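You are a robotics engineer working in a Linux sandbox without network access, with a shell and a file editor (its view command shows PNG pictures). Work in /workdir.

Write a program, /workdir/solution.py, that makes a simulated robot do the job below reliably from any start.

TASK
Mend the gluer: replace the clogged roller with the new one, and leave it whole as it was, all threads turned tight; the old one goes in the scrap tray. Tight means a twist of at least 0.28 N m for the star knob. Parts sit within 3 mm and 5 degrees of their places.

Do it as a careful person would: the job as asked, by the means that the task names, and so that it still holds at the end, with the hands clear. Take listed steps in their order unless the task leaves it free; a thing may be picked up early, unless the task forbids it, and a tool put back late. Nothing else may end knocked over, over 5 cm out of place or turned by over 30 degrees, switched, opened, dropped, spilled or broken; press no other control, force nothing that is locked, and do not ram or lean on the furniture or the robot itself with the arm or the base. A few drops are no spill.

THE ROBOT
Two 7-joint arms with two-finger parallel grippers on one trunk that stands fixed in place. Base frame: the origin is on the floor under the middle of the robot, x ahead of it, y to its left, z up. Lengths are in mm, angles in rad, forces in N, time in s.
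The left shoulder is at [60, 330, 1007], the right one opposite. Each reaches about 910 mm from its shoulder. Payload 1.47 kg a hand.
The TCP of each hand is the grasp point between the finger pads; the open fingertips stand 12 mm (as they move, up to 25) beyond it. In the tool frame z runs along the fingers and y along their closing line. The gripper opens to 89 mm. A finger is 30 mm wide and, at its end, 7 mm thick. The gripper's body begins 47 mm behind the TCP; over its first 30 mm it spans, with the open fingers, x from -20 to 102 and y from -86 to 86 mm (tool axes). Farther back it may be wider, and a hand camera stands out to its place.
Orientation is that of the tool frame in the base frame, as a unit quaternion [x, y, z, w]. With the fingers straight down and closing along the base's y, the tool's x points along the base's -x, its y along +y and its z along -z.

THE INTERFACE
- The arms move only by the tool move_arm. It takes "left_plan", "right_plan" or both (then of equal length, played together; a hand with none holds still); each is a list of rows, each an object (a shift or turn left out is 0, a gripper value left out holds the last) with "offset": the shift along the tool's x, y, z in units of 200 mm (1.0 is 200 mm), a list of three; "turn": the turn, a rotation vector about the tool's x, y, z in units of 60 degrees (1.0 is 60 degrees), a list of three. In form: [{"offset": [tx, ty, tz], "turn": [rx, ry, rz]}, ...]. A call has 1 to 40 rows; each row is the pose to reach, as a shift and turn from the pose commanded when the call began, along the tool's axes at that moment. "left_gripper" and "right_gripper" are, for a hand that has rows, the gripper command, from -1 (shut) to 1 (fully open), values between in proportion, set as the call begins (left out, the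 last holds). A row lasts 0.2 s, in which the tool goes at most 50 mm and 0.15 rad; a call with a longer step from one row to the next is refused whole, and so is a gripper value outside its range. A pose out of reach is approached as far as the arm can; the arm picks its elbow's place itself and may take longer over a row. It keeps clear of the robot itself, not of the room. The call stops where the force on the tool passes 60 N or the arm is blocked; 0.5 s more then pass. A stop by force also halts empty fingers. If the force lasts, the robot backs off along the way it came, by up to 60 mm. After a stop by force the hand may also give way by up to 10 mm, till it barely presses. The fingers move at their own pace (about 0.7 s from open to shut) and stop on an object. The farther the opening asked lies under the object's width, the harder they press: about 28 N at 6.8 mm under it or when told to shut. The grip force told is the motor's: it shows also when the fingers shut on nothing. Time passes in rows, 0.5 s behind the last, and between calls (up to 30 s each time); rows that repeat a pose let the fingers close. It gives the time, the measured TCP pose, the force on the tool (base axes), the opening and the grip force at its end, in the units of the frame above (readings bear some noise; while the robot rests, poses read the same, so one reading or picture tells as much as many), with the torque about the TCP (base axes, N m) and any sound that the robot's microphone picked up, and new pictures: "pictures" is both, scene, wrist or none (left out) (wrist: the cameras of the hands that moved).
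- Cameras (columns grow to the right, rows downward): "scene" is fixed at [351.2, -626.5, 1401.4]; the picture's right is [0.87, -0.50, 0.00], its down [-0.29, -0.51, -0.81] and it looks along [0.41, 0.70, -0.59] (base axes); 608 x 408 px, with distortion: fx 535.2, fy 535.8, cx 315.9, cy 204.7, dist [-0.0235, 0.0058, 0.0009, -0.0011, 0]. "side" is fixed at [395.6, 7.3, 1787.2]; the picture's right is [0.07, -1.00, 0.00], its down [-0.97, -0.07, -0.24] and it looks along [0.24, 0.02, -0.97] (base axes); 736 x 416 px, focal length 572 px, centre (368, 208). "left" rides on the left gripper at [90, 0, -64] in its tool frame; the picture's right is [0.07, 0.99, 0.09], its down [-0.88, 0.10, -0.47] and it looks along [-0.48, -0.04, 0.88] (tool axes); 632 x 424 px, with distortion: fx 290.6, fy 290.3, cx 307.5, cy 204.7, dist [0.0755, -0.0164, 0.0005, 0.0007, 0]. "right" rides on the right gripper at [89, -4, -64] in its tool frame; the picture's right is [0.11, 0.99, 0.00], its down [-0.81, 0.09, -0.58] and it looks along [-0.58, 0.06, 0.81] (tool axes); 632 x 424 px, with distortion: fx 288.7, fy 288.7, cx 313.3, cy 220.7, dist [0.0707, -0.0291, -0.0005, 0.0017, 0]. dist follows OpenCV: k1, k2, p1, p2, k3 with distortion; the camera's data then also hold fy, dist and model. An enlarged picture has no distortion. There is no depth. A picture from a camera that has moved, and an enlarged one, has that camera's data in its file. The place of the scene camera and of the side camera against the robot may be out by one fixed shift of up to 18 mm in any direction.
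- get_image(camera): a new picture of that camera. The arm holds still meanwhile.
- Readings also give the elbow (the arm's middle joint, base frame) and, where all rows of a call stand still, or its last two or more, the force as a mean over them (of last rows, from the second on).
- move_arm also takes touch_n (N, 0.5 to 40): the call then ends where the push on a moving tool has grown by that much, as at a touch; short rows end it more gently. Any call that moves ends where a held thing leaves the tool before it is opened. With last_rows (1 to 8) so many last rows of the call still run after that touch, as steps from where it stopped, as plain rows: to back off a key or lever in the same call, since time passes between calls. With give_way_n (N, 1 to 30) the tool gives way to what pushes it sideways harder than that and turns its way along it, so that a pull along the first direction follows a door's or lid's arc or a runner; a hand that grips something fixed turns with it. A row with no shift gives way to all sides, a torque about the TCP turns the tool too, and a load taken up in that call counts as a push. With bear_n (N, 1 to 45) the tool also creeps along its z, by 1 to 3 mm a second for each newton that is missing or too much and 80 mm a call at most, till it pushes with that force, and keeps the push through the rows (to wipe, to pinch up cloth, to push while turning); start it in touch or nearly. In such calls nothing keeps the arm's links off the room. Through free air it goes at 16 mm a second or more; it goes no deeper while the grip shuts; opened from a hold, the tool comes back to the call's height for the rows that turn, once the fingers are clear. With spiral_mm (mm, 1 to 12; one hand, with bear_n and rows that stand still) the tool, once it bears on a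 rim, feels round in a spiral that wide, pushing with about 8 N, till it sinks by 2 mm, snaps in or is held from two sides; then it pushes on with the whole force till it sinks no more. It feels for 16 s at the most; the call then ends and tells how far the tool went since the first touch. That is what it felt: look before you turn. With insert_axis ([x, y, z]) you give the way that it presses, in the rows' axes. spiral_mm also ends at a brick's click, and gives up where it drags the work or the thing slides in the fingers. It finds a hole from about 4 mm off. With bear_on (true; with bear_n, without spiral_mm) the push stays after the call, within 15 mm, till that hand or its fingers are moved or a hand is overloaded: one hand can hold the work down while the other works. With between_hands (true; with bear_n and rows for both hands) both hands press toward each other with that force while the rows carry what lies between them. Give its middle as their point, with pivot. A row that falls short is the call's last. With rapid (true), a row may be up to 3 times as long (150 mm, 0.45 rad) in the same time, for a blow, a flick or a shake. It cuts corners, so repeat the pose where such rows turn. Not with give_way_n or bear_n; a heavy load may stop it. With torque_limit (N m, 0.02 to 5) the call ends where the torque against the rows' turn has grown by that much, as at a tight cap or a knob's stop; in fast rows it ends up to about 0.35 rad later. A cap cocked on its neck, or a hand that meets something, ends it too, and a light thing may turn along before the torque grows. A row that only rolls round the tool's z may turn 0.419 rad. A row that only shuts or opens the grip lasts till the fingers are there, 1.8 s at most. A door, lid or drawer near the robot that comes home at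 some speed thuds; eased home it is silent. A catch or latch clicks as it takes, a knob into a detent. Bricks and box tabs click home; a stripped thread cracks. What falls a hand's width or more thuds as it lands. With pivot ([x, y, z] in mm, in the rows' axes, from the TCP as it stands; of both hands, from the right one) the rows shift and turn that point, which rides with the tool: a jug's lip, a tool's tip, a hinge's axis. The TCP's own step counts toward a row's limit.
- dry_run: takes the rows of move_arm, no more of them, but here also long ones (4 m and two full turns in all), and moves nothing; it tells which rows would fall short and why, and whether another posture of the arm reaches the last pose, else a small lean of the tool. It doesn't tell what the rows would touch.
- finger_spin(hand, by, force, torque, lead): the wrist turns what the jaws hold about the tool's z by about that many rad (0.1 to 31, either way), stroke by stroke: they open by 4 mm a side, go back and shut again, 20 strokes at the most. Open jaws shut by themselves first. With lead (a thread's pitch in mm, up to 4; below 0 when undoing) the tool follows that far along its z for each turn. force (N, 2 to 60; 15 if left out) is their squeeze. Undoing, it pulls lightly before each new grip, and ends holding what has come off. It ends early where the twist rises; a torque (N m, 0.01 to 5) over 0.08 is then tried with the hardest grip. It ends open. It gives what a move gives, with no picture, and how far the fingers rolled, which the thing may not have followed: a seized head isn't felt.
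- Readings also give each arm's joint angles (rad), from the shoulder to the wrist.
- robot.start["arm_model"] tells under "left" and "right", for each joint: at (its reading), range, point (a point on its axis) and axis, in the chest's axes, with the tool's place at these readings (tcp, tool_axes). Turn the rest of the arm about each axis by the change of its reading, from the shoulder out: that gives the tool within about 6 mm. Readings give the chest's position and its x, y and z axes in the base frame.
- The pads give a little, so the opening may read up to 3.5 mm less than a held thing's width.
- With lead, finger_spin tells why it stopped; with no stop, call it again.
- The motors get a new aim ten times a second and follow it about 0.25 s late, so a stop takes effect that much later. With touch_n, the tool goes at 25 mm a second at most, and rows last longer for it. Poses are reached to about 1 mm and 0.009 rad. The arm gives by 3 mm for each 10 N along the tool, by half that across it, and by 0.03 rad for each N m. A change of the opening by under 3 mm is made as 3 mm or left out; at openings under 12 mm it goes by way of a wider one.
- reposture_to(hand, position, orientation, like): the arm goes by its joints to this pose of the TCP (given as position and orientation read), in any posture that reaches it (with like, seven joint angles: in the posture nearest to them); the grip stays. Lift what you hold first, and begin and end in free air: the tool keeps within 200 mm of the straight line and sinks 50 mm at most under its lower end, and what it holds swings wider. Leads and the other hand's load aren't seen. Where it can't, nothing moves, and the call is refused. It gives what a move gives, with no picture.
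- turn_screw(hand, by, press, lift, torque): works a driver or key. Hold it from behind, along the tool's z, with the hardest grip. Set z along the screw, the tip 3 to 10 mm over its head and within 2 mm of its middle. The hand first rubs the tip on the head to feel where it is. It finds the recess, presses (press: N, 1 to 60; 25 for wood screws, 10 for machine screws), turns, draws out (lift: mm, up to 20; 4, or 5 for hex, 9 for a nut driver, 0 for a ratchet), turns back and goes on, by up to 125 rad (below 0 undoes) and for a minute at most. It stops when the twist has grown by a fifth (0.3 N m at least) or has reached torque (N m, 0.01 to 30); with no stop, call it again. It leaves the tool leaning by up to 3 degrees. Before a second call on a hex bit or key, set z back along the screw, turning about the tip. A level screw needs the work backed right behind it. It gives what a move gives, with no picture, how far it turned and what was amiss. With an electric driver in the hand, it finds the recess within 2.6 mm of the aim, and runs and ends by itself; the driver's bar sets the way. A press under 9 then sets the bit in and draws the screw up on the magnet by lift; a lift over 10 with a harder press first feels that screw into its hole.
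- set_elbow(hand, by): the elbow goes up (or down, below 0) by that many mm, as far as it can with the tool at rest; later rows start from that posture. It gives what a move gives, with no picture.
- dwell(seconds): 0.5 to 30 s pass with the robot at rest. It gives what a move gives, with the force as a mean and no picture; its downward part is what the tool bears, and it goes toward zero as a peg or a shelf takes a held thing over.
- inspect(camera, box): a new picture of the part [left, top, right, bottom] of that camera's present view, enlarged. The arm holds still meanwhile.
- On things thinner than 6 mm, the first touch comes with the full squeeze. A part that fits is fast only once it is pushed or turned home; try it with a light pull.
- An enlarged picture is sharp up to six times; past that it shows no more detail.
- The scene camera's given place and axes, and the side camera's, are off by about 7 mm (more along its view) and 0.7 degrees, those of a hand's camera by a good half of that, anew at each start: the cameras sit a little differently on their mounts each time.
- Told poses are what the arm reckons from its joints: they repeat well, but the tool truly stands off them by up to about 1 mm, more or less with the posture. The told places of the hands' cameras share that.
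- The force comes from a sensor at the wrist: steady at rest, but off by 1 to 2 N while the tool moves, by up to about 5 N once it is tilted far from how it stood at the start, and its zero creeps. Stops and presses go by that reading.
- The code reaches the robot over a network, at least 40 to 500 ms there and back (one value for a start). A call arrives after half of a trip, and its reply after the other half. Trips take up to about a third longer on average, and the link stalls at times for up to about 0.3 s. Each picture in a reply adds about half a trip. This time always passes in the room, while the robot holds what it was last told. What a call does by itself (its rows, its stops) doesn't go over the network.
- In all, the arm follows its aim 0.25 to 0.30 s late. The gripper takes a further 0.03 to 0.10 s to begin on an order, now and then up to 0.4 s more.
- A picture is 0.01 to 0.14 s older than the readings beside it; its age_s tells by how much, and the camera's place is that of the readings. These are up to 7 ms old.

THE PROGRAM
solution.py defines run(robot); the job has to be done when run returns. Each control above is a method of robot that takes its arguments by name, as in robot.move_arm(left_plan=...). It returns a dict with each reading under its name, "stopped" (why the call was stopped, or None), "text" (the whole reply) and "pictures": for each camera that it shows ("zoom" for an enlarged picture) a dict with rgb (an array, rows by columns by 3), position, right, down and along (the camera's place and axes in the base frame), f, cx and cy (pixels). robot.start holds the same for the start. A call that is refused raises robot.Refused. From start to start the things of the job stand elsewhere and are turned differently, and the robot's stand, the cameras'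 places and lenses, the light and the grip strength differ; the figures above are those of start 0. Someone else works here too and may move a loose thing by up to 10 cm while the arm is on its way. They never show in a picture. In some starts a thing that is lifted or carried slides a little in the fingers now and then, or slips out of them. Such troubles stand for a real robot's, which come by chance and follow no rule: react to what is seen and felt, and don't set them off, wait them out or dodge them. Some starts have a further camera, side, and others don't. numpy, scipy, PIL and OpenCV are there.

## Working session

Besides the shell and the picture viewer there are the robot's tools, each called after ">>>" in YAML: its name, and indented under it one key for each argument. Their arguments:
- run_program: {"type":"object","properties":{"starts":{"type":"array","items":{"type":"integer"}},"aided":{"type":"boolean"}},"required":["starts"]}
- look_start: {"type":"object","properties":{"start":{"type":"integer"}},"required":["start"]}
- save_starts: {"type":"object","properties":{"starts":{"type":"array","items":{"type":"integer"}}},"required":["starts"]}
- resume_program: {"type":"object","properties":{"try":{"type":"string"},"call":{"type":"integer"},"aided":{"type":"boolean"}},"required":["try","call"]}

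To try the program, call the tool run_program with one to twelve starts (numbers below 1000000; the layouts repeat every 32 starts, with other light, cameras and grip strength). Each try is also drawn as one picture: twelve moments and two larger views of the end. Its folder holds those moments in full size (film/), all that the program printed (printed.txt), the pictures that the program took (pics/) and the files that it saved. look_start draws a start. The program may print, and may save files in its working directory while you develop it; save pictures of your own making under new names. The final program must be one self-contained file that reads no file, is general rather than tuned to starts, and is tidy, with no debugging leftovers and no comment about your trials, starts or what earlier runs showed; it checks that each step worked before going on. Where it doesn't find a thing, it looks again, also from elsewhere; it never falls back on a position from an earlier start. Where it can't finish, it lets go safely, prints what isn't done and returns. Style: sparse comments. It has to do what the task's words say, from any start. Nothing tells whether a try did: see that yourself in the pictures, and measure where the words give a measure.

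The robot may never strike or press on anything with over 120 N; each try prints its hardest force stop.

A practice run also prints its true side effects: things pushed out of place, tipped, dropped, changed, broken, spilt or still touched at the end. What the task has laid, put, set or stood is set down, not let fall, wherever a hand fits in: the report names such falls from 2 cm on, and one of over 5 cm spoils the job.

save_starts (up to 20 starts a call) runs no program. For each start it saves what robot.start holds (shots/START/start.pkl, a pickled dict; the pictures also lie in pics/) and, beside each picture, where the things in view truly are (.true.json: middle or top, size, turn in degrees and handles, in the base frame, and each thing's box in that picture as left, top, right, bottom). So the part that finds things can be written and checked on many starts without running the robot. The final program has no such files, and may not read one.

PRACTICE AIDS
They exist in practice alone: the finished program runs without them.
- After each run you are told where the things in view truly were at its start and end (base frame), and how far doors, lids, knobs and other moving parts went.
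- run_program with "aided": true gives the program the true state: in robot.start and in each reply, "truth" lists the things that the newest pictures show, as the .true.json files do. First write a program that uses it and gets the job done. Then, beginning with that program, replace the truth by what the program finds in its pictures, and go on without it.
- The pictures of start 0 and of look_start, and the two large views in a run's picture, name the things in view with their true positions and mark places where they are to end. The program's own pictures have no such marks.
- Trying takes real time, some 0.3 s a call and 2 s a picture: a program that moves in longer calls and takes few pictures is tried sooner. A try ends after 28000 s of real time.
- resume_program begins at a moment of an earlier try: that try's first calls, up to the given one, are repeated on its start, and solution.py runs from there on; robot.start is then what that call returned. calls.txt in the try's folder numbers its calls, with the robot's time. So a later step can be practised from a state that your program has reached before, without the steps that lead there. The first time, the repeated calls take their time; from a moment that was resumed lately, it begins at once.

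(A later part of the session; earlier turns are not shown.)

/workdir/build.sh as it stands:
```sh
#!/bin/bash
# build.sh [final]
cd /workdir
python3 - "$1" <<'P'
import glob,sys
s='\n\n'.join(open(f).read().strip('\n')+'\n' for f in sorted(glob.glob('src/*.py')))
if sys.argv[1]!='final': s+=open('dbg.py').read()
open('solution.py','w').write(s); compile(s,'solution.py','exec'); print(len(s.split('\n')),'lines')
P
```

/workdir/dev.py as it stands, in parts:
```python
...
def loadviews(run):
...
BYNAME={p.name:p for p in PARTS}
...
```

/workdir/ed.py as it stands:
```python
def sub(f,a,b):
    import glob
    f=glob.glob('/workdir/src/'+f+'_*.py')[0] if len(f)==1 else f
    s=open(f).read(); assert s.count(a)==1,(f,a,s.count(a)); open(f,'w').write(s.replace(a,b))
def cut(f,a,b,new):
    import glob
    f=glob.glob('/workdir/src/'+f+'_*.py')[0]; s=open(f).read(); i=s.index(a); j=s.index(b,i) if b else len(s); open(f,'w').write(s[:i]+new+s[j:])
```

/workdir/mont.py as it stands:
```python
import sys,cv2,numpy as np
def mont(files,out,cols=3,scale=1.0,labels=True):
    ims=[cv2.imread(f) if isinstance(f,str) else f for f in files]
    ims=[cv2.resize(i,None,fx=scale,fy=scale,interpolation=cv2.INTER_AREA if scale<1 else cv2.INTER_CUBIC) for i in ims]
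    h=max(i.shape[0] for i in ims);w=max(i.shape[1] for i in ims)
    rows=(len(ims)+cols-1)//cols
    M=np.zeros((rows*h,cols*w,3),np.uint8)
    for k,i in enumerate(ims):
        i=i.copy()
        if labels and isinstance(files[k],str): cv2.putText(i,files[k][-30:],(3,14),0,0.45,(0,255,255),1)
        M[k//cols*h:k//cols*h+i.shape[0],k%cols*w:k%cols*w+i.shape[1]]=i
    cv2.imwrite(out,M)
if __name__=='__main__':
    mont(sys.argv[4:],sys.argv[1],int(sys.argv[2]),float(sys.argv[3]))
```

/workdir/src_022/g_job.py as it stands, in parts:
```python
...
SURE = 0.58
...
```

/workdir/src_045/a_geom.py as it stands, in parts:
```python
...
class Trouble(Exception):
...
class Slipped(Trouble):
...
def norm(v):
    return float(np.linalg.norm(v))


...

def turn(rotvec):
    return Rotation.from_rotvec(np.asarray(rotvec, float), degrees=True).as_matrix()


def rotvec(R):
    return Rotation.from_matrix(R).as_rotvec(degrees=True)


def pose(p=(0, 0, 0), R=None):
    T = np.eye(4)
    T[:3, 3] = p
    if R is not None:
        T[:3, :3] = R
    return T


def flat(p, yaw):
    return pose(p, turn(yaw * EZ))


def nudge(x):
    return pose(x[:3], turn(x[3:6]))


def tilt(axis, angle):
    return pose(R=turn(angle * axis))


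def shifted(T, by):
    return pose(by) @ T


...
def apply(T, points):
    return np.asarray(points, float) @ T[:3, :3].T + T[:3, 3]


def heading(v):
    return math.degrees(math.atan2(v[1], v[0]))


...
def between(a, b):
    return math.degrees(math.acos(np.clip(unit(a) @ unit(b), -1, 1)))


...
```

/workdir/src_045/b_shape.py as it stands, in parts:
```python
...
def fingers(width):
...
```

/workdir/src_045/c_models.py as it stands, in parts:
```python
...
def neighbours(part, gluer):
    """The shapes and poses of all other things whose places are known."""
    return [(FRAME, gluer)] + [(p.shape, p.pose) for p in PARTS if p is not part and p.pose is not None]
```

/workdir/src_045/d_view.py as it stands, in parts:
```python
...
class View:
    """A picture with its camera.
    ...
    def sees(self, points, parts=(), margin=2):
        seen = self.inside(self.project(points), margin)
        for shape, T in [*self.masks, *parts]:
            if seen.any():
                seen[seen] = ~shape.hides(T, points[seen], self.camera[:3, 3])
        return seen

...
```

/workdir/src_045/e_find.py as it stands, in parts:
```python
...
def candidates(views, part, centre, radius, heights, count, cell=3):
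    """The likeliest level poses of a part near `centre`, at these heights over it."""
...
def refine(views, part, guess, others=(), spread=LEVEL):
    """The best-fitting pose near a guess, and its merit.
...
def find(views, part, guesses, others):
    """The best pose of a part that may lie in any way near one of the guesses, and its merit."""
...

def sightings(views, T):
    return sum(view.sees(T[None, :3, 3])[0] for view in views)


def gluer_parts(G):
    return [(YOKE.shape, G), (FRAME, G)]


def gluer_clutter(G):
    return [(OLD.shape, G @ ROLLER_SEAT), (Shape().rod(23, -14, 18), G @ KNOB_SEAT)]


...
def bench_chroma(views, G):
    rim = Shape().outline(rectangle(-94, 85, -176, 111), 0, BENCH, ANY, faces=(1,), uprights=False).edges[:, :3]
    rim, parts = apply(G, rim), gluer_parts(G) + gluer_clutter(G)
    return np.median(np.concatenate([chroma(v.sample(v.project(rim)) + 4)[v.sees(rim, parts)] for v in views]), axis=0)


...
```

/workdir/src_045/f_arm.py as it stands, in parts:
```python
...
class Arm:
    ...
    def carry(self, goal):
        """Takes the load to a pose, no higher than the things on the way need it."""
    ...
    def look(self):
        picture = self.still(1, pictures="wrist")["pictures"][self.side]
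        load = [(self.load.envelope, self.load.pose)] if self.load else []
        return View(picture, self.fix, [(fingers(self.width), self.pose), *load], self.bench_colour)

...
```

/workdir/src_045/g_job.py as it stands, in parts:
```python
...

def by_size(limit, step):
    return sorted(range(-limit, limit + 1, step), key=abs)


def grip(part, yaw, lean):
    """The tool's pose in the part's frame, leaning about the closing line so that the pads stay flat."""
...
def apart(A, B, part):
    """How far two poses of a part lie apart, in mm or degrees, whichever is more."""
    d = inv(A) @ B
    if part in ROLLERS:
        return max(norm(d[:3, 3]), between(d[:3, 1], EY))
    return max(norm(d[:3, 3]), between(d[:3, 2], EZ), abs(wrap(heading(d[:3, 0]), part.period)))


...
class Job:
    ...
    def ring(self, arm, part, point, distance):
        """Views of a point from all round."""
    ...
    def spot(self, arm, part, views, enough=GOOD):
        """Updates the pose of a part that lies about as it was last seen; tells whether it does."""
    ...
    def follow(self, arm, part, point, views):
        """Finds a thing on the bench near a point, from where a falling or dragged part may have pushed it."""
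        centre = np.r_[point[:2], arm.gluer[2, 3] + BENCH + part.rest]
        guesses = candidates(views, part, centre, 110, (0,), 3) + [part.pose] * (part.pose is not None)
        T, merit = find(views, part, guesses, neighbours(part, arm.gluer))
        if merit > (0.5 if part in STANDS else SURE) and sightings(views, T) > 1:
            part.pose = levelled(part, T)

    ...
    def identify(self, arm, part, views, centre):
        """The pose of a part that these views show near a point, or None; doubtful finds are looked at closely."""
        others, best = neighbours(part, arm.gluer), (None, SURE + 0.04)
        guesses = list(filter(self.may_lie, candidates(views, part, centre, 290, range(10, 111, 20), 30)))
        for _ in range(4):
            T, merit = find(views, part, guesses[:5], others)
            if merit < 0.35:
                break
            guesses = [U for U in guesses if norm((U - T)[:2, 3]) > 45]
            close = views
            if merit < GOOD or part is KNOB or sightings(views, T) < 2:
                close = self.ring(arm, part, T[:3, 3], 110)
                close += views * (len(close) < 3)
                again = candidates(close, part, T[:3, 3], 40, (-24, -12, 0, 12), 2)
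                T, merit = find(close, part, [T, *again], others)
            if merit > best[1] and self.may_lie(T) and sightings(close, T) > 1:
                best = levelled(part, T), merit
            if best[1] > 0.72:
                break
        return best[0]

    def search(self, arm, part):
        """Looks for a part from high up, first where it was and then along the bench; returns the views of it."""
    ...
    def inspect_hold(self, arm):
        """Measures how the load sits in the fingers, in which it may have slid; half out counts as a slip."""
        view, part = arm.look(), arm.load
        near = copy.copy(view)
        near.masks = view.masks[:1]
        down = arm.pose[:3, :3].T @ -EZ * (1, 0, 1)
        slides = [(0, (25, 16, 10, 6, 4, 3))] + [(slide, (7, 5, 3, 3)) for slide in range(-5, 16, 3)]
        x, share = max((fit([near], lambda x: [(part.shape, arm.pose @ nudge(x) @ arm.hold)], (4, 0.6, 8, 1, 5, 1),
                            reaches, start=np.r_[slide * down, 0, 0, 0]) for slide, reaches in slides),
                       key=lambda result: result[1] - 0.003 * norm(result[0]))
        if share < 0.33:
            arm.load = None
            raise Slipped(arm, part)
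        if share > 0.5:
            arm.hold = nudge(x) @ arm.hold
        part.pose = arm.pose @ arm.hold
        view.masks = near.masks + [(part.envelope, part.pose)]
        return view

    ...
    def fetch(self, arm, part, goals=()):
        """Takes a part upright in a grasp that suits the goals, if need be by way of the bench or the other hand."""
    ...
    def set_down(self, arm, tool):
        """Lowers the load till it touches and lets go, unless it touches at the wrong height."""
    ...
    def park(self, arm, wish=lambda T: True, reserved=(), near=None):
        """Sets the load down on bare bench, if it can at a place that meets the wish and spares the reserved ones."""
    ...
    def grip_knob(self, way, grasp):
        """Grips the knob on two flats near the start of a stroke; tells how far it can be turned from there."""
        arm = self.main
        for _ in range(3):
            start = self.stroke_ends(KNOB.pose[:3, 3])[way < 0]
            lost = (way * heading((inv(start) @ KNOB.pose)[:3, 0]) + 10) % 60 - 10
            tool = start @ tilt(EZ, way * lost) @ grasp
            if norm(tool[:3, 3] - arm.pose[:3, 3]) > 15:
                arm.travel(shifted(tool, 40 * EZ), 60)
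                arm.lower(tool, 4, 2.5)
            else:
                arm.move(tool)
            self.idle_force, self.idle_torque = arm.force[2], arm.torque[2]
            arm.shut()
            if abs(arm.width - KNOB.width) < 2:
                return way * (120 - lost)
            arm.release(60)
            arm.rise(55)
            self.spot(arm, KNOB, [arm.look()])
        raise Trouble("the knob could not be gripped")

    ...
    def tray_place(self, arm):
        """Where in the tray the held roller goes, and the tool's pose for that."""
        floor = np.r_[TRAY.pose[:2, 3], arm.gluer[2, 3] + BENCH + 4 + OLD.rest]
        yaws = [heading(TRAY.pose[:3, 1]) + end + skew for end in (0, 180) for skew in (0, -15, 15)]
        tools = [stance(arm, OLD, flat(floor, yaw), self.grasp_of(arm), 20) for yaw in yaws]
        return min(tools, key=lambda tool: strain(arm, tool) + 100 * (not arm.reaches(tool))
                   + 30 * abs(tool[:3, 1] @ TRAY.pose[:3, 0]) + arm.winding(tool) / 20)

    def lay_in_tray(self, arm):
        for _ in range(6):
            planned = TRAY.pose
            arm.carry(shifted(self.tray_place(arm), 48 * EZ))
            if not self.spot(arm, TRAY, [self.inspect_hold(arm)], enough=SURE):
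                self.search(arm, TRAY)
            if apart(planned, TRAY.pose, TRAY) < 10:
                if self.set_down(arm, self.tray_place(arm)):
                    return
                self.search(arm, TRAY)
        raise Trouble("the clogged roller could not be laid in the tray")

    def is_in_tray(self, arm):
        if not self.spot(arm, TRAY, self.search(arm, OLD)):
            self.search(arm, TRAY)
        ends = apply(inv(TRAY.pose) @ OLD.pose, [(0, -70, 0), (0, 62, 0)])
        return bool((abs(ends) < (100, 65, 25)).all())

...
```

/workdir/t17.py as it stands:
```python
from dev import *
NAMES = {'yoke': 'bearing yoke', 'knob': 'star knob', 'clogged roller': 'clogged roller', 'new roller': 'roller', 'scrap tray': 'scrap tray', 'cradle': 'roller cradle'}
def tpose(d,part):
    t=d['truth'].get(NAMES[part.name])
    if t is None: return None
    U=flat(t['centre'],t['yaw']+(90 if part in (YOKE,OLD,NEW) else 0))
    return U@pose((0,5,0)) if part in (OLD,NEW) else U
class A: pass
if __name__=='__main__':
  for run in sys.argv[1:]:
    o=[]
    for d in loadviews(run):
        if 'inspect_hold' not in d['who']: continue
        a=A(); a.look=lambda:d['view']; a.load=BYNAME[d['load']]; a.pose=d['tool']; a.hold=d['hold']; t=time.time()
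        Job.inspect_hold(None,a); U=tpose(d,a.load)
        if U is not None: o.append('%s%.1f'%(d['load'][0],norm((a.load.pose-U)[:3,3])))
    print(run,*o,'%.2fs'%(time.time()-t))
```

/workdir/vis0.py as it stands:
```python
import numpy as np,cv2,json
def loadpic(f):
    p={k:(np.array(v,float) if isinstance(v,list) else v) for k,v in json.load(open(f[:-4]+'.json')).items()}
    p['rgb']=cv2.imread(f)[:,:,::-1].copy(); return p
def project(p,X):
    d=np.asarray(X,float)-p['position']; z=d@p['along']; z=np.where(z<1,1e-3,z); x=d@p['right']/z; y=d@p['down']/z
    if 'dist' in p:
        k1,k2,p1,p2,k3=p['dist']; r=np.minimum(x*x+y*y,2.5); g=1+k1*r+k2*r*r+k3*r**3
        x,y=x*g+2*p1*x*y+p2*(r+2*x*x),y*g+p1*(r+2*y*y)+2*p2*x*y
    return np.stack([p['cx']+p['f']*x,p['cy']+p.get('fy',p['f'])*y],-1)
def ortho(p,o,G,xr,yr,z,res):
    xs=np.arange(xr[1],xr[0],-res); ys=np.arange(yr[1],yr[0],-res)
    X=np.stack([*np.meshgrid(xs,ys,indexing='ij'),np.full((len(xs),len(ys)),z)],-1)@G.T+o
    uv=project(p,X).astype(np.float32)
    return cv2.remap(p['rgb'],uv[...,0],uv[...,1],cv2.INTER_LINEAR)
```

```bash
cd /workdir && ls runs/046_start86074/film; python3 mont.py v/a.png 2 1 runs/045_start86074/pics/216_left.png runs/045_start86074/pics/221_left.png runs/045_start86074/pics/213_left.png $(ls runs/046_start86074/film/*.png | tail -1); grep -E "lay_in_tray|inspect_hold clogged" runs/041_start1018/log.txt | sed -E 's/ q [-0-9. ]+ w/ w/; s/  +/ /g; s/stopped.*/STOP/' | cut -c1-170
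```

```text
00_0s.png
01_24s.png
02_45s.png
03_72s.png
04_99s.png
05_142s.png
06_170s.png
07_216s.png
08_276s.png
09_346s.png
10_411s.png
11_495s.png
182 459.4 l carry<lay_in_tray<scrap_old_roller [ -8.4 289.1 2.5] r85 l0 s552 w 42.2 f [-0.5 0. -2. ] tq 0.02 -0.08 0.00
183 460.2 l look<inspect_hold<lay_in_tray [ -8.5 289. 2.6] r85 l1 s551 w 42.2 f [-0.7 -0.1 -2. ] tq 0.02 -0.11 -0.01
 >> inspect_hold clogged roller hold [ 0.1 -0.1 11.5] at [681.8 280.4 816.2] yaw -9.5 tilt 0.9 ERR [-0.1 0.5 -0.8] 0.5 (tilt 1 age 0) [0.85, 0.83, 0.86, 0.86, 0.85, 0.85,
184 461.2 l carry<set_down<lay_in_tray [ -8.7 289. -5.8] r85 l1 s550 w 42.2 f [-0.5 -0.3 -1.9] tq 0.04 -0.05 0.00
185 463.6 l lower<set_down<lay_in_tray [ -9. 288.8 -39.8] r85 l1 s548 w 42.2 f [-0.2 -0.1 -1.9] tq 0.04 -0.03 0.00
186 466.0 l lower<set_down<lay_in_tray [ -8.5 289. -44.6] r85 l1 s548 w 41.4 f [-0.3 -0.1 -1.9] tq 0.05 -0.06 0.00 STOP
187 467.4 l release<set_down<lay_in_tray [ -8.6 289. -44.6] r85 l1 s548 w 56.6 f [-0.5 -0. -0.2] tq 0.01 -0.07 0.00
188 469.0 l rise<set_down<lay_in_tray [ -9.1 289.1 10.2] r85 l1 s552 w 56.6 f [-0.6 -0.1 0. ] tq 0.03 -0.08 0.00
```

View /workdir/v/a.png

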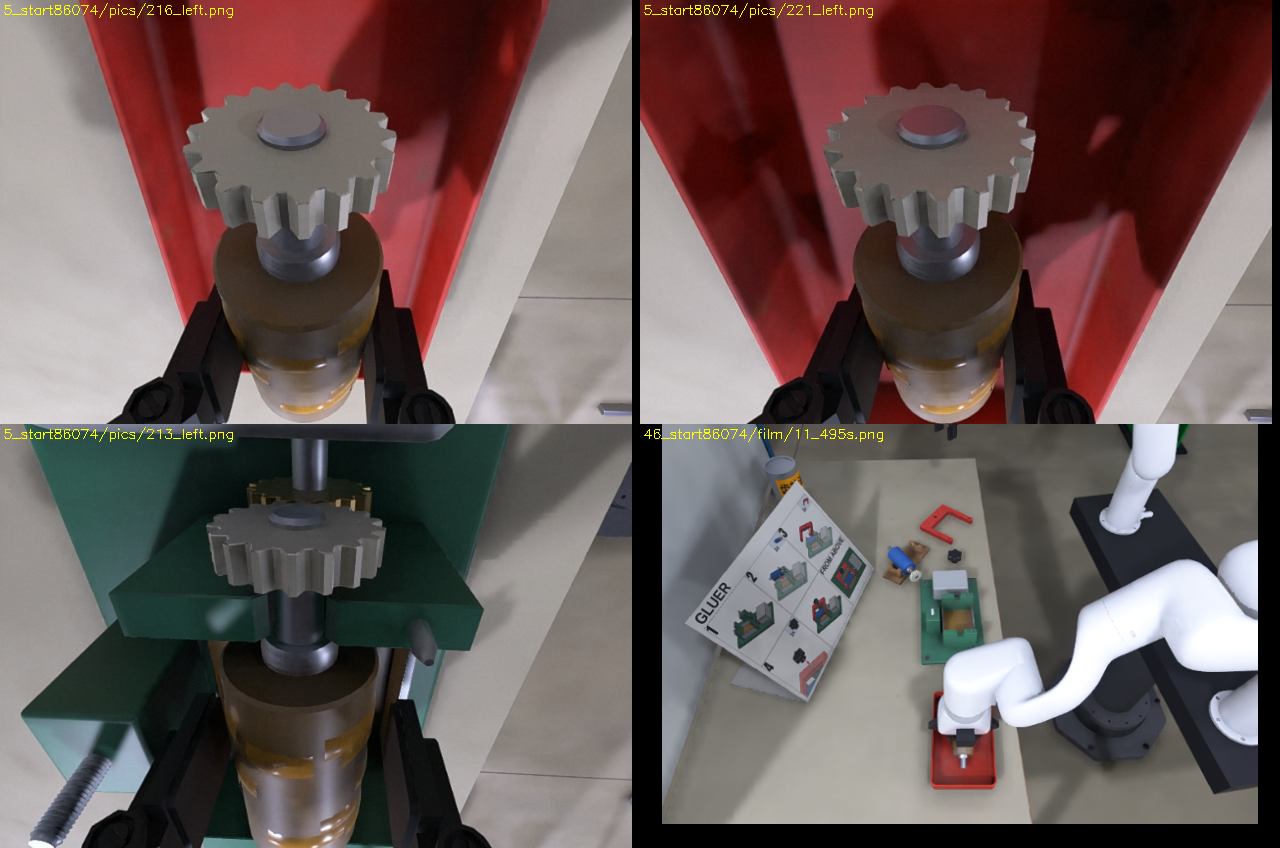

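```bash
cd /workdir; ./build.sh final; cat dev.py | head -30; cat > t39.py <<'EOF'
# capture range of inspect_hold for tips about the closing line
from t17 import *
from multiprocessing import Pool
TIPS=(-30,-22,-15,-8,0,8,15,22,30)
def one(run):
    o=[]
    for d in loadviews(run):
        if 'inspect_hold' not in d['who']: continue
        part=BYNAME[d['load']]; masks=list(d['view'].masks)
        def go(hold):
            d['view'].masks=list(masks)
            a=A(); a.look=lambda:d['view']; a.load=part; a.pose=d['tool']; a.hold=hold
            try: Job.inspect_hold(None,a)
            except Slipped: return None
            return a.hold
        t=time.time(); ref=go(d['hold']); t=time.time()-t
        if ref is None: continue
        U=tpose(d,part); err=np.nan if U is None else norm((d['tool']@ref-U)[:3,3])
        r=[]
        for tip in TIPS:
            c=pose(13*EZ); h=go(pose((0,0,-2))@c@tilt(EY,tip)@inv(c)@ref)
            r.append(2 if h is None else int(norm((h-ref)[:3,3])>1.5 or norm(rotvec(h[:3,:3]@ref[:3,:3].T))>2.5))
        o.append((part.name,r,t,err))
    return o
if __name__=='__main__':
    R=sum(Pool(4).map(one,sys.argv[1:]),[])
    print(' '*16,TIPS)
    for name in sorted({r[0] for r in R}):
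        M=np.array([r[1] for r in R if r[0]==name]); e=[r[3] for r in R if r[0]==name]
        print('%-15s'%name,len(M),'wrong',(M==1).sum(0),'slip',(M==2).sum(0),'t %.2f'%np.mean([r[2] for r in R if r[0]==name]),'err',np.sort(e)[-3:].round(1))
EOF
nproc; OMP_NUM_THREADS=1 python3 t39.py $(ls runs | grep -E "^04[13]"); grep -h ">> inspect_hold" runs/03[012]*/log.txt runs/04[13]*/log.txt | awk '{for(i=1;i<=NF;i++) if($i=="tilt" && $(i+1)>4) print $3,$(i+1)}' | tr '\n' ';'
```

```text
1686 lines
import glob,pickle,json,sys,time
for f in sorted(glob.glob('/workdir/src/[a-g]_*.py')): exec(compile(open(f).read(),f,'exec'))
from mont import mont
from vis0 import loadpic
from kin0 import truth
np.set_printoptions(precision=2,suppress=True,linewidth=200)
def mk(v,fix=None): return View(v['pic'],fix,[(fingers(v['w']),pose(v['p'],v['R']))])
def runs(): return {int(f.split('start')[1].split('/')[0]):pickle.load(open(f,'rb')) for f in sorted(glob.glob('/workdir/runs/01[12]_*/views.pkl'))}
def draw(view,parts,scale=2,crop=True,pad=25,size=None):
    im=cv2.resize(view.rgb[:,:,::-1].astype(np.uint8),None,fx=scale,fy=scale,interpolation=cv2.INTER_CUBIC); U=[]
    for sh,T in parts:
        if len(sh.edges)==0: continue
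        p,uv,n,c=contour(view,sh,T,parts); U.append(uv)
        for u in uv: cv2.circle(im,tuple(((u+.5)*scale*16-8).astype(int)),12,(0,255,255),-1,cv2.LINE_AA,4)
    U=np.concatenate(U)
    if crop and len(U):
        a=np.maximum((U.min(0)-pad)*scale,0).astype(int); b=((U.max(0)+pad)*scale).astype(int); im=im[a[1]:b[1],a[0]:b[0]]
    if size: k=size/max(im.shape[:2]); im=cv2.resize(im,None,fx=k,fy=k,interpolation=cv2.INTER_AREA)
    return im
def gtruth(s): y=truth(s)['bearing yoke']; return flat(y['centre'],y['yaw']+90)
def orthog(view,G,xr,yr,z,res,grid=10):
    xs=np.arange(xr[1],xr[0],-res); ys=np.arange(yr[1],yr[0],-res)
    X=apply(G,np.stack([*np.meshgrid(xs,ys,indexing='ij'),np.full((len(xs),len(ys)),z)],-1))
    im=np.clip(255*(view.sample(view.project(X))[:,:,::-1]/255)**0.75,0,255).astype(np.uint8).copy(); o=im.copy()
    for x in range(-1000,1000,grid):
        r=int(round((xr[1]-x)/res)); c=int(round((yr[1]-x)/res))
        if 0<=r<len(xs): o[r]=255; 
        if 0<=c<len(ys): o[:,c]=255
    im=cv2.addWeighted(im,.75,o,.25,0)
    for x in range(-1000,1000,2*grid):
2
                 (-30, -22, -15, -8, 0, 8, 15, 22, 30)
clogged roller  24 wrong [22 24 24  2  0  3 23 13  5] slip [ 2  0  0  0  0  0  0 11 19] t 0.22 err [2.3 2.8 2.8]
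knob            73 wrong [58 65 72 45  0 10 61 26 28] slip [15  8  1  0  0  0  3 47 45] t 0.21 err [2.4 2.7 2.8]
new roller      27 wrong [24 26 19  6  1  1 19 22 10] slip [ 3  1  0  0  0  0  1  5 17] t 0.20 err [2.  2.1 3.3]
yoke            49 wrong [49 25  5  1  0  0  5 24 14] slip [ 0  0  0  0  0  0  0 19 35] t 0.21 err [1.9 2.5 3.1]
new 4.4;new 16.5;new 38.1;new 38.9;new 36.0;new 38.3;new 12.1;new 19.9;knob 86.9;knob 20.4;new 8.3;new 8.3;clogged 4.6;new 16.3;new 10.9;new 8.5;new 7.6;new 13.4;new 10.0;new 15.9;new 16.0;new 7.7;new 8.3;new 12.2;new 10.4;new 7.4;new 20.4;new 10.2;new 8.8;new 15.9;new 14.2;new 8.1;new 17.9;new 37.9;new 12.2;new 11.4;new 8.8;
```

```bash
cd /workdir && cat > p.py <<'EOF'
from ed import sub, cut
cut('g', '''        """Measures how the load sits in the fingers''', '''        if share < 0.33:''', '''        """Measures how the load sits in the fingers, in which it may have slid or tipped; half out counts as a slip."""
        view, part = arm.look(), arm.load
        near = copy.copy(view)
        near.masks = view.masks[:1]
        down, pads = arm.pose[:3, :3].T @ -EZ * (1, 0, 1), 13 * EZ
        starts = [(np.zeros(6), (25, 16, 10, 6, 4, 3))]
        starts += [(np.r_[slide * down + pads - turn(tip * EY) @ pads, tip * EY], (9, 7, 5, 3, 3))
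                   for slide in range(-5, 16, 3) for tip in by_size(30, 6)]
        x, share = max((fit([near], lambda x: [(part.shape, arm.pose @ nudge(x) @ arm.hold)], (4, 0.6, 8, 1, 8, 1),
                            reaches, start=start) for start, reaches in starts),
                       key=lambda result: result[1] - 0.003 * norm(result[0]))
''')
sub('e', '''def sightings(views, T):
    return sum(view.sees(T[None, :3, 3])[0] for view in views)
''', '''def sightings(views, part, T):
    """In how many views the middle of a part, or a good share of it, is in sight."""
    return sum(view.sees(T[None, :3, 3])[0] or view.sees(apply(T, part.body)).mean() > 0.3 for view in views)
''')
sub('g', 'and sightings(views, T) > 1', 'and sightings(views, part, T) > 1')
sub('g', 'or sightings(views, T) < 2', 'or sightings(views, part, T) < 2')
sub('g', 'sightings(close, T)', 'sightings(close, part, T)')
cut('g', '''    def lay_in_tray(self, arm):''', '''    def is_in_tray''', '''    def lay_in_tray(self, arm):
        """Tells whether the held roller, which hides much of the tray, could be set down in it."""
        for _ in range(4):
            planned = TRAY.pose
            arm.carry(shifted(self.tray_place(arm), 48 * EZ))
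            seen = self.spot(arm, TRAY, [self.inspect_hold(arm)], enough=SURE)
            if seen and apart(planned, TRAY.pose, TRAY) < 10 and self.set_down(arm, self.tray_place(arm)):
                return True
            self.follow(arm, TRAY, TRAY.pose[:3, 3], self.ring(arm, TRAY, TRAY.pose[:3, 3], 220))
        return False

''')
sub('g', '''            for _ in range(3):
                self.fetch(arm, OLD)
                self.lay_in_tray(arm)
                if self.is_in_tray(arm):
                    return
            raise Trouble("the clogged roller does not stay in the tray")
''', '''            for _ in range(4):
                self.fetch(arm, OLD)
                if not self.lay_in_tray(arm):
                    self.park(arm)
                    self.search(arm, TRAY)
                elif self.is_in_tray(arm):
                    return
            raise Trouble("the clogged roller could not be laid in the tray")
''')
EOF
python3 p.py; grep -n "def inspect_hold" -A26 src/g_job.py; OMP_NUM_THREADS=1 timeout 560 python3 t39.py $(ls runs | grep -E "^043" | head -6)
```

```text
337:    def inspect_hold(self, arm):
338-        """Measures how the load sits in the fingers, in which it may have slid or tipped; half out counts as a slip."""
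339-        view, part = arm.look(), arm.load
340-        near = copy.copy(view)
341-        near.masks = view.masks[:1]
342-        down, pads = arm.pose[:3, :3].T @ -EZ * (1, 0, 1), 13 * EZ
343-        starts = [(np.zeros(6), (25, 16, 10, 6, 4, 3))]
344-        starts += [(np.r_[slide * down + pads - turn(tip * EY) @ pads, tip * EY], (9, 7, 5, 3, 3))
345-                   for slide in range(-5, 16, 3) for tip in by_size(30, 6)]
346-        x, share = max((fit([near], lambda x: [(part.shape, arm.pose @ nudge(x) @ arm.hold)], (4, 0.6, 8, 1, 8, 1),
347-                            reaches, start=start) for start, reaches in starts),
348-                       key=lambda result: result[1] - 0.003 * norm(result[0]))
349-        if share < 0.33:
350-            arm.load = None
351-            raise Slipped(arm, part)
352-        if share > 0.5:
353-            arm.hold = nudge(x) @ arm.hold
354-        part.pose = arm.pose @ arm.hold
355-        view.masks = near.masks + [(part.envelope, part.pose)]
356-        return view
357-
358-    # ------------------------------------------------------------ taking and setting down
359-
360-    def close_on(self, arm, part, aside, slack):
361-        widths = (HUB, 40, 43) if is_toppled(part) else (part.width, {KNOB: 44, YOKE: 14}.get(part, part.width))
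362-        arm.shut()
363-        if all(abs(arm.width - width) > slack for width in widths):
                 (-30, -22, -15, -8, 0, 8, 15, 22, 30)
clogged roller  6 wrong [0 0 0 0 0 0 0 0 0] slip [0 0 0 0 0 0 0 0 0] t 1.91 err [1.4 1.4 3. ]
knob            18 wrong [12 15 10  0  0  0  1  7 11] slip [3 0 0 0 0 0 0 1 5] t 1.72 err [1.6 1.6 1.8]
new roller      6 wrong [1 1 1 1 1 0 0 0 0] slip [0 0 0 0 0 0 0 0 0] t 2.32 err [1.  1.7 2. ]
yoke            12 wrong [0 0 0 0 0 0 0 0 0] slip [0 0 0 0 0 0 0 0 0] t 1.91 err [1.5 1.5 1.9]
```

```bash
cd /workdir && cat > t40.py <<'EOF'
from t17 import *
# share as a function of a fixed tip for held knobs
for run in sys.argv[1:]:
    for d in loadviews(run):
        if 'inspect_hold' not in d['who'] or d['load']!='knob': continue
        near=copy.copy(d['view']); near.masks=near.masks[:1]; o=[]
        for tip in (-24,-16,-8,0,8,16,24):
            c=pose(13*EZ); h=c@tilt(EY,tip)@inv(c)@d['hold']
            x,s=max((fit([near],lambda x:[(KNOB.shape,d['tool']@nudge(x)@h)],(4,.6,8,1,8,1),(9,7,5,3,3),start=(0,0,z,0,0,0)) for z in range(-5,16,3)),key=lambda r:r[1])
            o.append('%d>%.0f:%.2f'%(tip,tip+x[4],s))
        print(run,d['n'],*o)
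EOF
OMP_NUM_THREADS=1 python3 t40.py $(ls runs | grep -E "^043" | head -5)
```

```text
043_start1023 141 -24>-24:0.43 -16>-7:0.62 -8>-4:0.64 0>-0:0.74 8>0:0.74 16>1:0.69 24>29:0.30
043_start1023 144 -24>-24:0.29 -16>-5:0.75 -8>-4:0.73 0>-1:0.79 8>-0:0.79 16>0:0.79 24>16:0.31
043_start1023 235 -24>-23:0.38 -16>-6:0.57 -8>-5:0.68 0>-0:0.70 8>0:0.63 16>1:0.63 24>22:0.30
043_start1024 132 -24>-23:0.49 -16>-3:0.76 -8>-3:0.78 0>-1:0.77 8>-0:0.77 16>0:0.77 24>21:0.27
043_start1024 134 -24>-23:0.34 -16>-2:0.79 -8>-0:0.85 0>1:0.87 8>1:0.85 16>1:0.85 24>2:0.83
043_start1024 229 -24>-24:0.40 -16>-5:0.68 -8>-1:0.85 0>-0:0.83 8>-0:0.80 16>0:0.78 24>26:0.27
043_start1025 144 -24>-22:0.46 -16>-5:0.71 -8>-1:0.87 0>-1:0.84 8>-0:0.80 16>-0:0.80 24>28:0.28
043_start1025 146 -24>-25:0.37 -16>-4:0.71 -8>-3:0.71 0>0:0.83 8>1:0.83 16>1:0.83 24>29:0.33
043_start1025 244 -24>-24:0.47 -16>-4:0.74 -8>-0:0.87 0>-0:0.87 8>0:0.87 16>0:0.85 24>28:0.34
043_start1026 146 -24>-24:0.46 -16>-2:0.79 -8>-2:0.77 0>-1:0.79 8>-0:0.77 16>0:0.72 24>28:0.31
043_start1026 148 -24>-24:0.37 -16>-5:0.60 -8>-1:0.74 0>0:0.74 8>1:0.72 16>1:0.70 24>29:0.33
043_start1026 245 -24>-26:0.53 -16>-8:0.58 -8>-1:0.76 0>-0:0.76 8>-0:0.76 16>0:0.76 24>28:0.28
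043_start1027 138 -24>-22:0.59 -16>-1:0.84 -8>-1:0.84 0>-0:0.89 8>0:0.83 16>2:0.74 24>23:0.41
043_start1027 140 -24>-28:0.54 -16>-0:0.78 -8>-0:0.80 0>0:0.80 8>1:0.78 16>2:0.80 24>6:0.59
043_start1027 229 -24>-32:0.56 -16>-1:0.81 -8>-1:0.83 0>-0:0.81 8>0:0.80 16>4:0.72 24>27:0.39
```

```bash
cd /workdir && cat > p.py <<'EOF'
from ed import sub, cut
cut('g', '''        """Measures how the load sits in the fingers''', '''        part.pose = arm.pose @ arm.hold
        view.masks''', '''        """Measures how the load sits in the fingers; half out counts as a slip."""
        view, part = arm.look(), arm.load
        near = copy.copy(view)
        near.masks = view.masks[:1]
        hold, share = find_hold(near, part, arm.pose, arm.hold)
        if share < 0.33:
            arm.load = None
            raise Slipped(arm, part)
        if share > 0.5:
            arm.hold = hold
''')
sub('e', '''def sightings(''', '''def find_hold(view, part, tool, hold):
    """A held part's pose in the tool's frame after it may have slid or tipped, and the share of its outline found."""
    down, pads, results = tool[:3, :3].T @ -EZ * (1, 0, 1), pose(13 * EZ), []
    for tip in by_size(30, 6):
        guess = pads @ tilt(EY, tip) @ inv(pads) @ hold
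        for slide, reaches in [(0, (25, 16, 10, 6, 4, 3))] + [(slide, (7, 5, 3, 3)) for slide in range(-5, 16, 3)]:
            x, share = fit([view], lambda x: [(part.shape, tool @ nudge(x) @ guess)], (4, 0.6, 8, 1, 5, 1),
                           reaches, start=np.r_[slide * down, 0, 0, 0])
            results.append((share - 0.003 * (norm(x) + abs(tip)) - 0.04 * bool(tip), nudge(x) @ guess, share))
    return max(results, key=lambda result: result[0])[1:]


def sightings(''')
sub('g', '''def by_size(limit, step):
    return sorted(range(-limit, limit + 1, step), key=abs)


''', '')
sub('a', '''def turn(rotvec):''', '''def by_size(limit, step):
    return sorted(range(-limit, limit + 1, step), key=abs)


def turn(rotvec):''')
EOF
python3 p.py; grep -n "def inspect_hold" -A16 src/g_job.py; OMP_NUM_THREADS=1 timeout 570 python3 t39.py $(ls runs | grep -E "^043" | head -6)
```

```text
333:    def inspect_hold(self, arm):
334-        """Measures how the load sits in the fingers; half out counts as a slip."""
335-        view, part = arm.look(), arm.load
336-        near = copy.copy(view)
337-        near.masks = view.masks[:1]
338-        hold, share = find_hold(near, part, arm.pose, arm.hold)
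339-        if share < 0.33:
340-            arm.load = None
341-            raise Slipped(arm, part)
342-        if share > 0.5:
343-            arm.hold = hold
344-        part.pose = arm.pose @ arm.hold
345-        view.masks = near.masks + [(part.envelope, part.pose)]
346-        return view
347-
348-    # ------------------------------------------------------------ taking and setting down
349-
                 (-30, -22, -15, -8, 0, 8, 15, 22, 30)
clogged roller  6 wrong [0 1 1 0 0 0 0 0 0] slip [0 0 0 0 0 0 0 0 0] t 1.76 err [1.4 1.9 2.8]
knob            18 wrong [1 0 0 1 0 1 0 0 0] slip [0 0 0 0 0 0 0 0 0] t 1.50 err [1.4 1.6 1.8]
new roller      6 wrong [0 0 0 1 0 0 0 0 0] slip [0 0 0 0 0 0 0 0 0] t 1.89 err [1.6 1.6 2.1]
yoke            12 wrong [0 1 0 0 0 0 0 0 0] slip [0 0 0 0 0 0 0 0 0] t 1.67 err [1.5 1.5 1.9]
```

>>> save_starts:
  starts: [86074]

```text
shots/86074: start.pkl, pics/000_scene.true.json, pics/000_right.true.json, pics/000_left.true.json, pics/000_side.true.json
```

```bash
cd /workdir && cat > t41.py <<'EOF'
from t17 import *
st=pickle.load(open('shots/86074/start.pkl','rb'))
tool0=pose(st['left_position'],Rotation.from_quat(st['left_orientation']).as_matrix()); C=inv(tool0)@View(st['pictures']['left']).given
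def get(n,w,fix=None,ground=None):
    d=json.load(open('runs/045_start86074/pics/%03d_left.json'%n)); p={**st['pictures']['left'],**{k:d[k] for k in ('position','right','down','along')}}
    p['rgb']=cv2.imread('runs/045_start86074/pics/%03d_left.png'%n)[...,::-1]
    v=View(p,fix,ground=ground); v.tool=v.given@inv(C); v.masks=[(fingers(w),v.tool)]; return v
views=[get(n,88.8) for n in (10,13,15,18,21)]; G=flat((661,-7,826),-6)
for lens in (False,True,True):
    x,s=fit(views,lambda x:gluer_parts(G@flat(x[:3],x[3])),(10,10,10,5),others=gluer_clutter(G),calibrate=lens); G=G@flat(x[:3],x[3])
fix=views[0].fix; g=bench_chroma(views,G); hold=inv(get(213,57).tool)@G@ROLLER_SEAT
v=get(216,41.6,fix,g); h,s=find_hold(v,OLD,v.tool,hold); print('share',s,'tip',rotvec(h[:3,:3]@hold[:3,:3].T),h[:3,3],hold[:3,3])
V=[get(n,41.6,fix,g) for n in (224,226)]
for v in V: v.masks.append((OLD.envelope,v.tool@h))
a=A(); a.gluer=G; TRAY.pose=flat((640,330,761),-80); Job.follow(None,a,TRAY,TRAY.pose[:3,3],V); print('tray',TRAY.pose[:3,3],heading(TRAY.pose[:3,0]))
EOF
OMP_NUM_THREADS=1 python3 t41.py; cat > t42.py <<'EOF'
from t17 import *
from multiprocessing import Pool
def old(near,part,tool,hold):
    down=tool[:3,:3].T@-EZ*(1,0,1)
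    x,s=max((fit([near],lambda x:[(part.shape,tool@nudge(x)@hold)],(4,.6,8,1,5,1),r,start=np.r_[sl*down,0,0,0]) for sl,r in [(0,(25,16,10,6,4,3))]+[(k,(7,5,3,3)) for k in range(-5,16,3)]),key=lambda r:r[1]-.003*norm(r[0]))
    return nudge(x)@hold,s
def one(run):
    o=[]
    for d in loadviews(run):
        if 'inspect_hold' not in d['who']: continue
        part=BYNAME[d['load']]; near=copy.copy(d['view']); near.masks=near.masks[:1]
        (a,sa),(b,sb)=old(near,part,d['tool'],d['hold']),find_hold(near,part,d['tool'],d['hold']); U=tpose(d,part)
        o.append(None if np.allclose(a,b) else '%s %d %s share %.2f>%.2f turn %.1f err %s tilt %.0f>%.0f true %s'%(run,d['n'],part.name,sa,sb,norm(rotvec(a[:3,:3]@b[:3,:3].T)),U is not None and np.round([norm((d['tool']@h-U)[:3,3]) for h in (a,b)],1),*[between((d['tool']@h)[:3,2],EZ) for h in (a,b)],d['truth'].get(NAMES[part.name],{}).get('tilt')))
    return o
R=sum(Pool(2).map(one,sys.argv[1:]),[]); print(len(R)); print('\n'.join(r for r in R if r))
EOF
OMP_NUM_THREADS=1 timeout 560 python3 t42.py $(ls runs | grep -E "^04[134]")
```

```text
share 0.6818181818181818 tip [ 0.04 11.38  0.03] [ 0.12 -0.19 12.31] [ 0.62  0.07 11.28]
tray [640. 330. 761.] -80.0
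276
041_start1014 229 new roller share 0.84>0.91 turn 0.3 err [1.3 0.9] tilt 2>2 true 15
041_start1015 144 knob share 0.67>0.76 turn 2.9 err [0.5 0.6] tilt 1>4 true 0
041_start1021 238 knob share 0.67>0.75 turn 0.9 err [1.7 1.3] tilt 1>2 true 0
043_start1032 168 clogged roller share 0.73>0.82 turn 1.7 err [1.7 2.2] tilt 0>1 true 2
044_start1041 175 knob share 0.84>0.94 turn 0.8 err [1.1 1.2] tilt 85>86 true 84
044_start1058 141 knob share 0.79>0.87 turn 0.9 err [0.6 1. ] tilt 1>1 true 0
044_start1058 257 knob share 0.76>0.83 turn 1.4 err [0.3 0.2] tilt 0>2 true 0
```

```bash
cd /workdir && sed -i 's/ - 0.04 \* bool(tip)/ - 0.08 * bool(tip)/' src/e_find.py && cat >> t41.py <<'EOF'
Tt=flat((682,281,761),-100)
print(refine(V,TRAY,Tt,neighbours(TRAY,G))[1],[v.sees(apply(Tt,TRAY.body)).mean() for v in V],len(TRAY.body))
c=candidates(V,TRAY,TRAY.pose[:3,3],110,(0,),3); print([(T[:3,3],heading(T[:3,0])) for T in c]); T,m=find(V,TRAY,c,neighbours(TRAY,G)); print(T[:3,3],m)
EOF
OMP_NUM_THREADS=1 python3 t41.py
```

```text
share 0.6818181818181818 tip [ 0.04 11.38  0.03] [ 0.12 -0.19 12.31] [ 0.62  0.07 11.28]
tray [640. 330. 761.] -80.0
0.8596491228070176 [np.float64(0.2019785655399835), np.float64(0.9332234130255564)] 1213
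[(array([680.95, 292.95, 761.  ]), 80.0), (array([650.95, 238.95, 761.  ]), 0.0), (array([698.95, 238.95, 761.  ]), 0.0)]
[676.77 281.95 762.92] 0.8596491228070176
```

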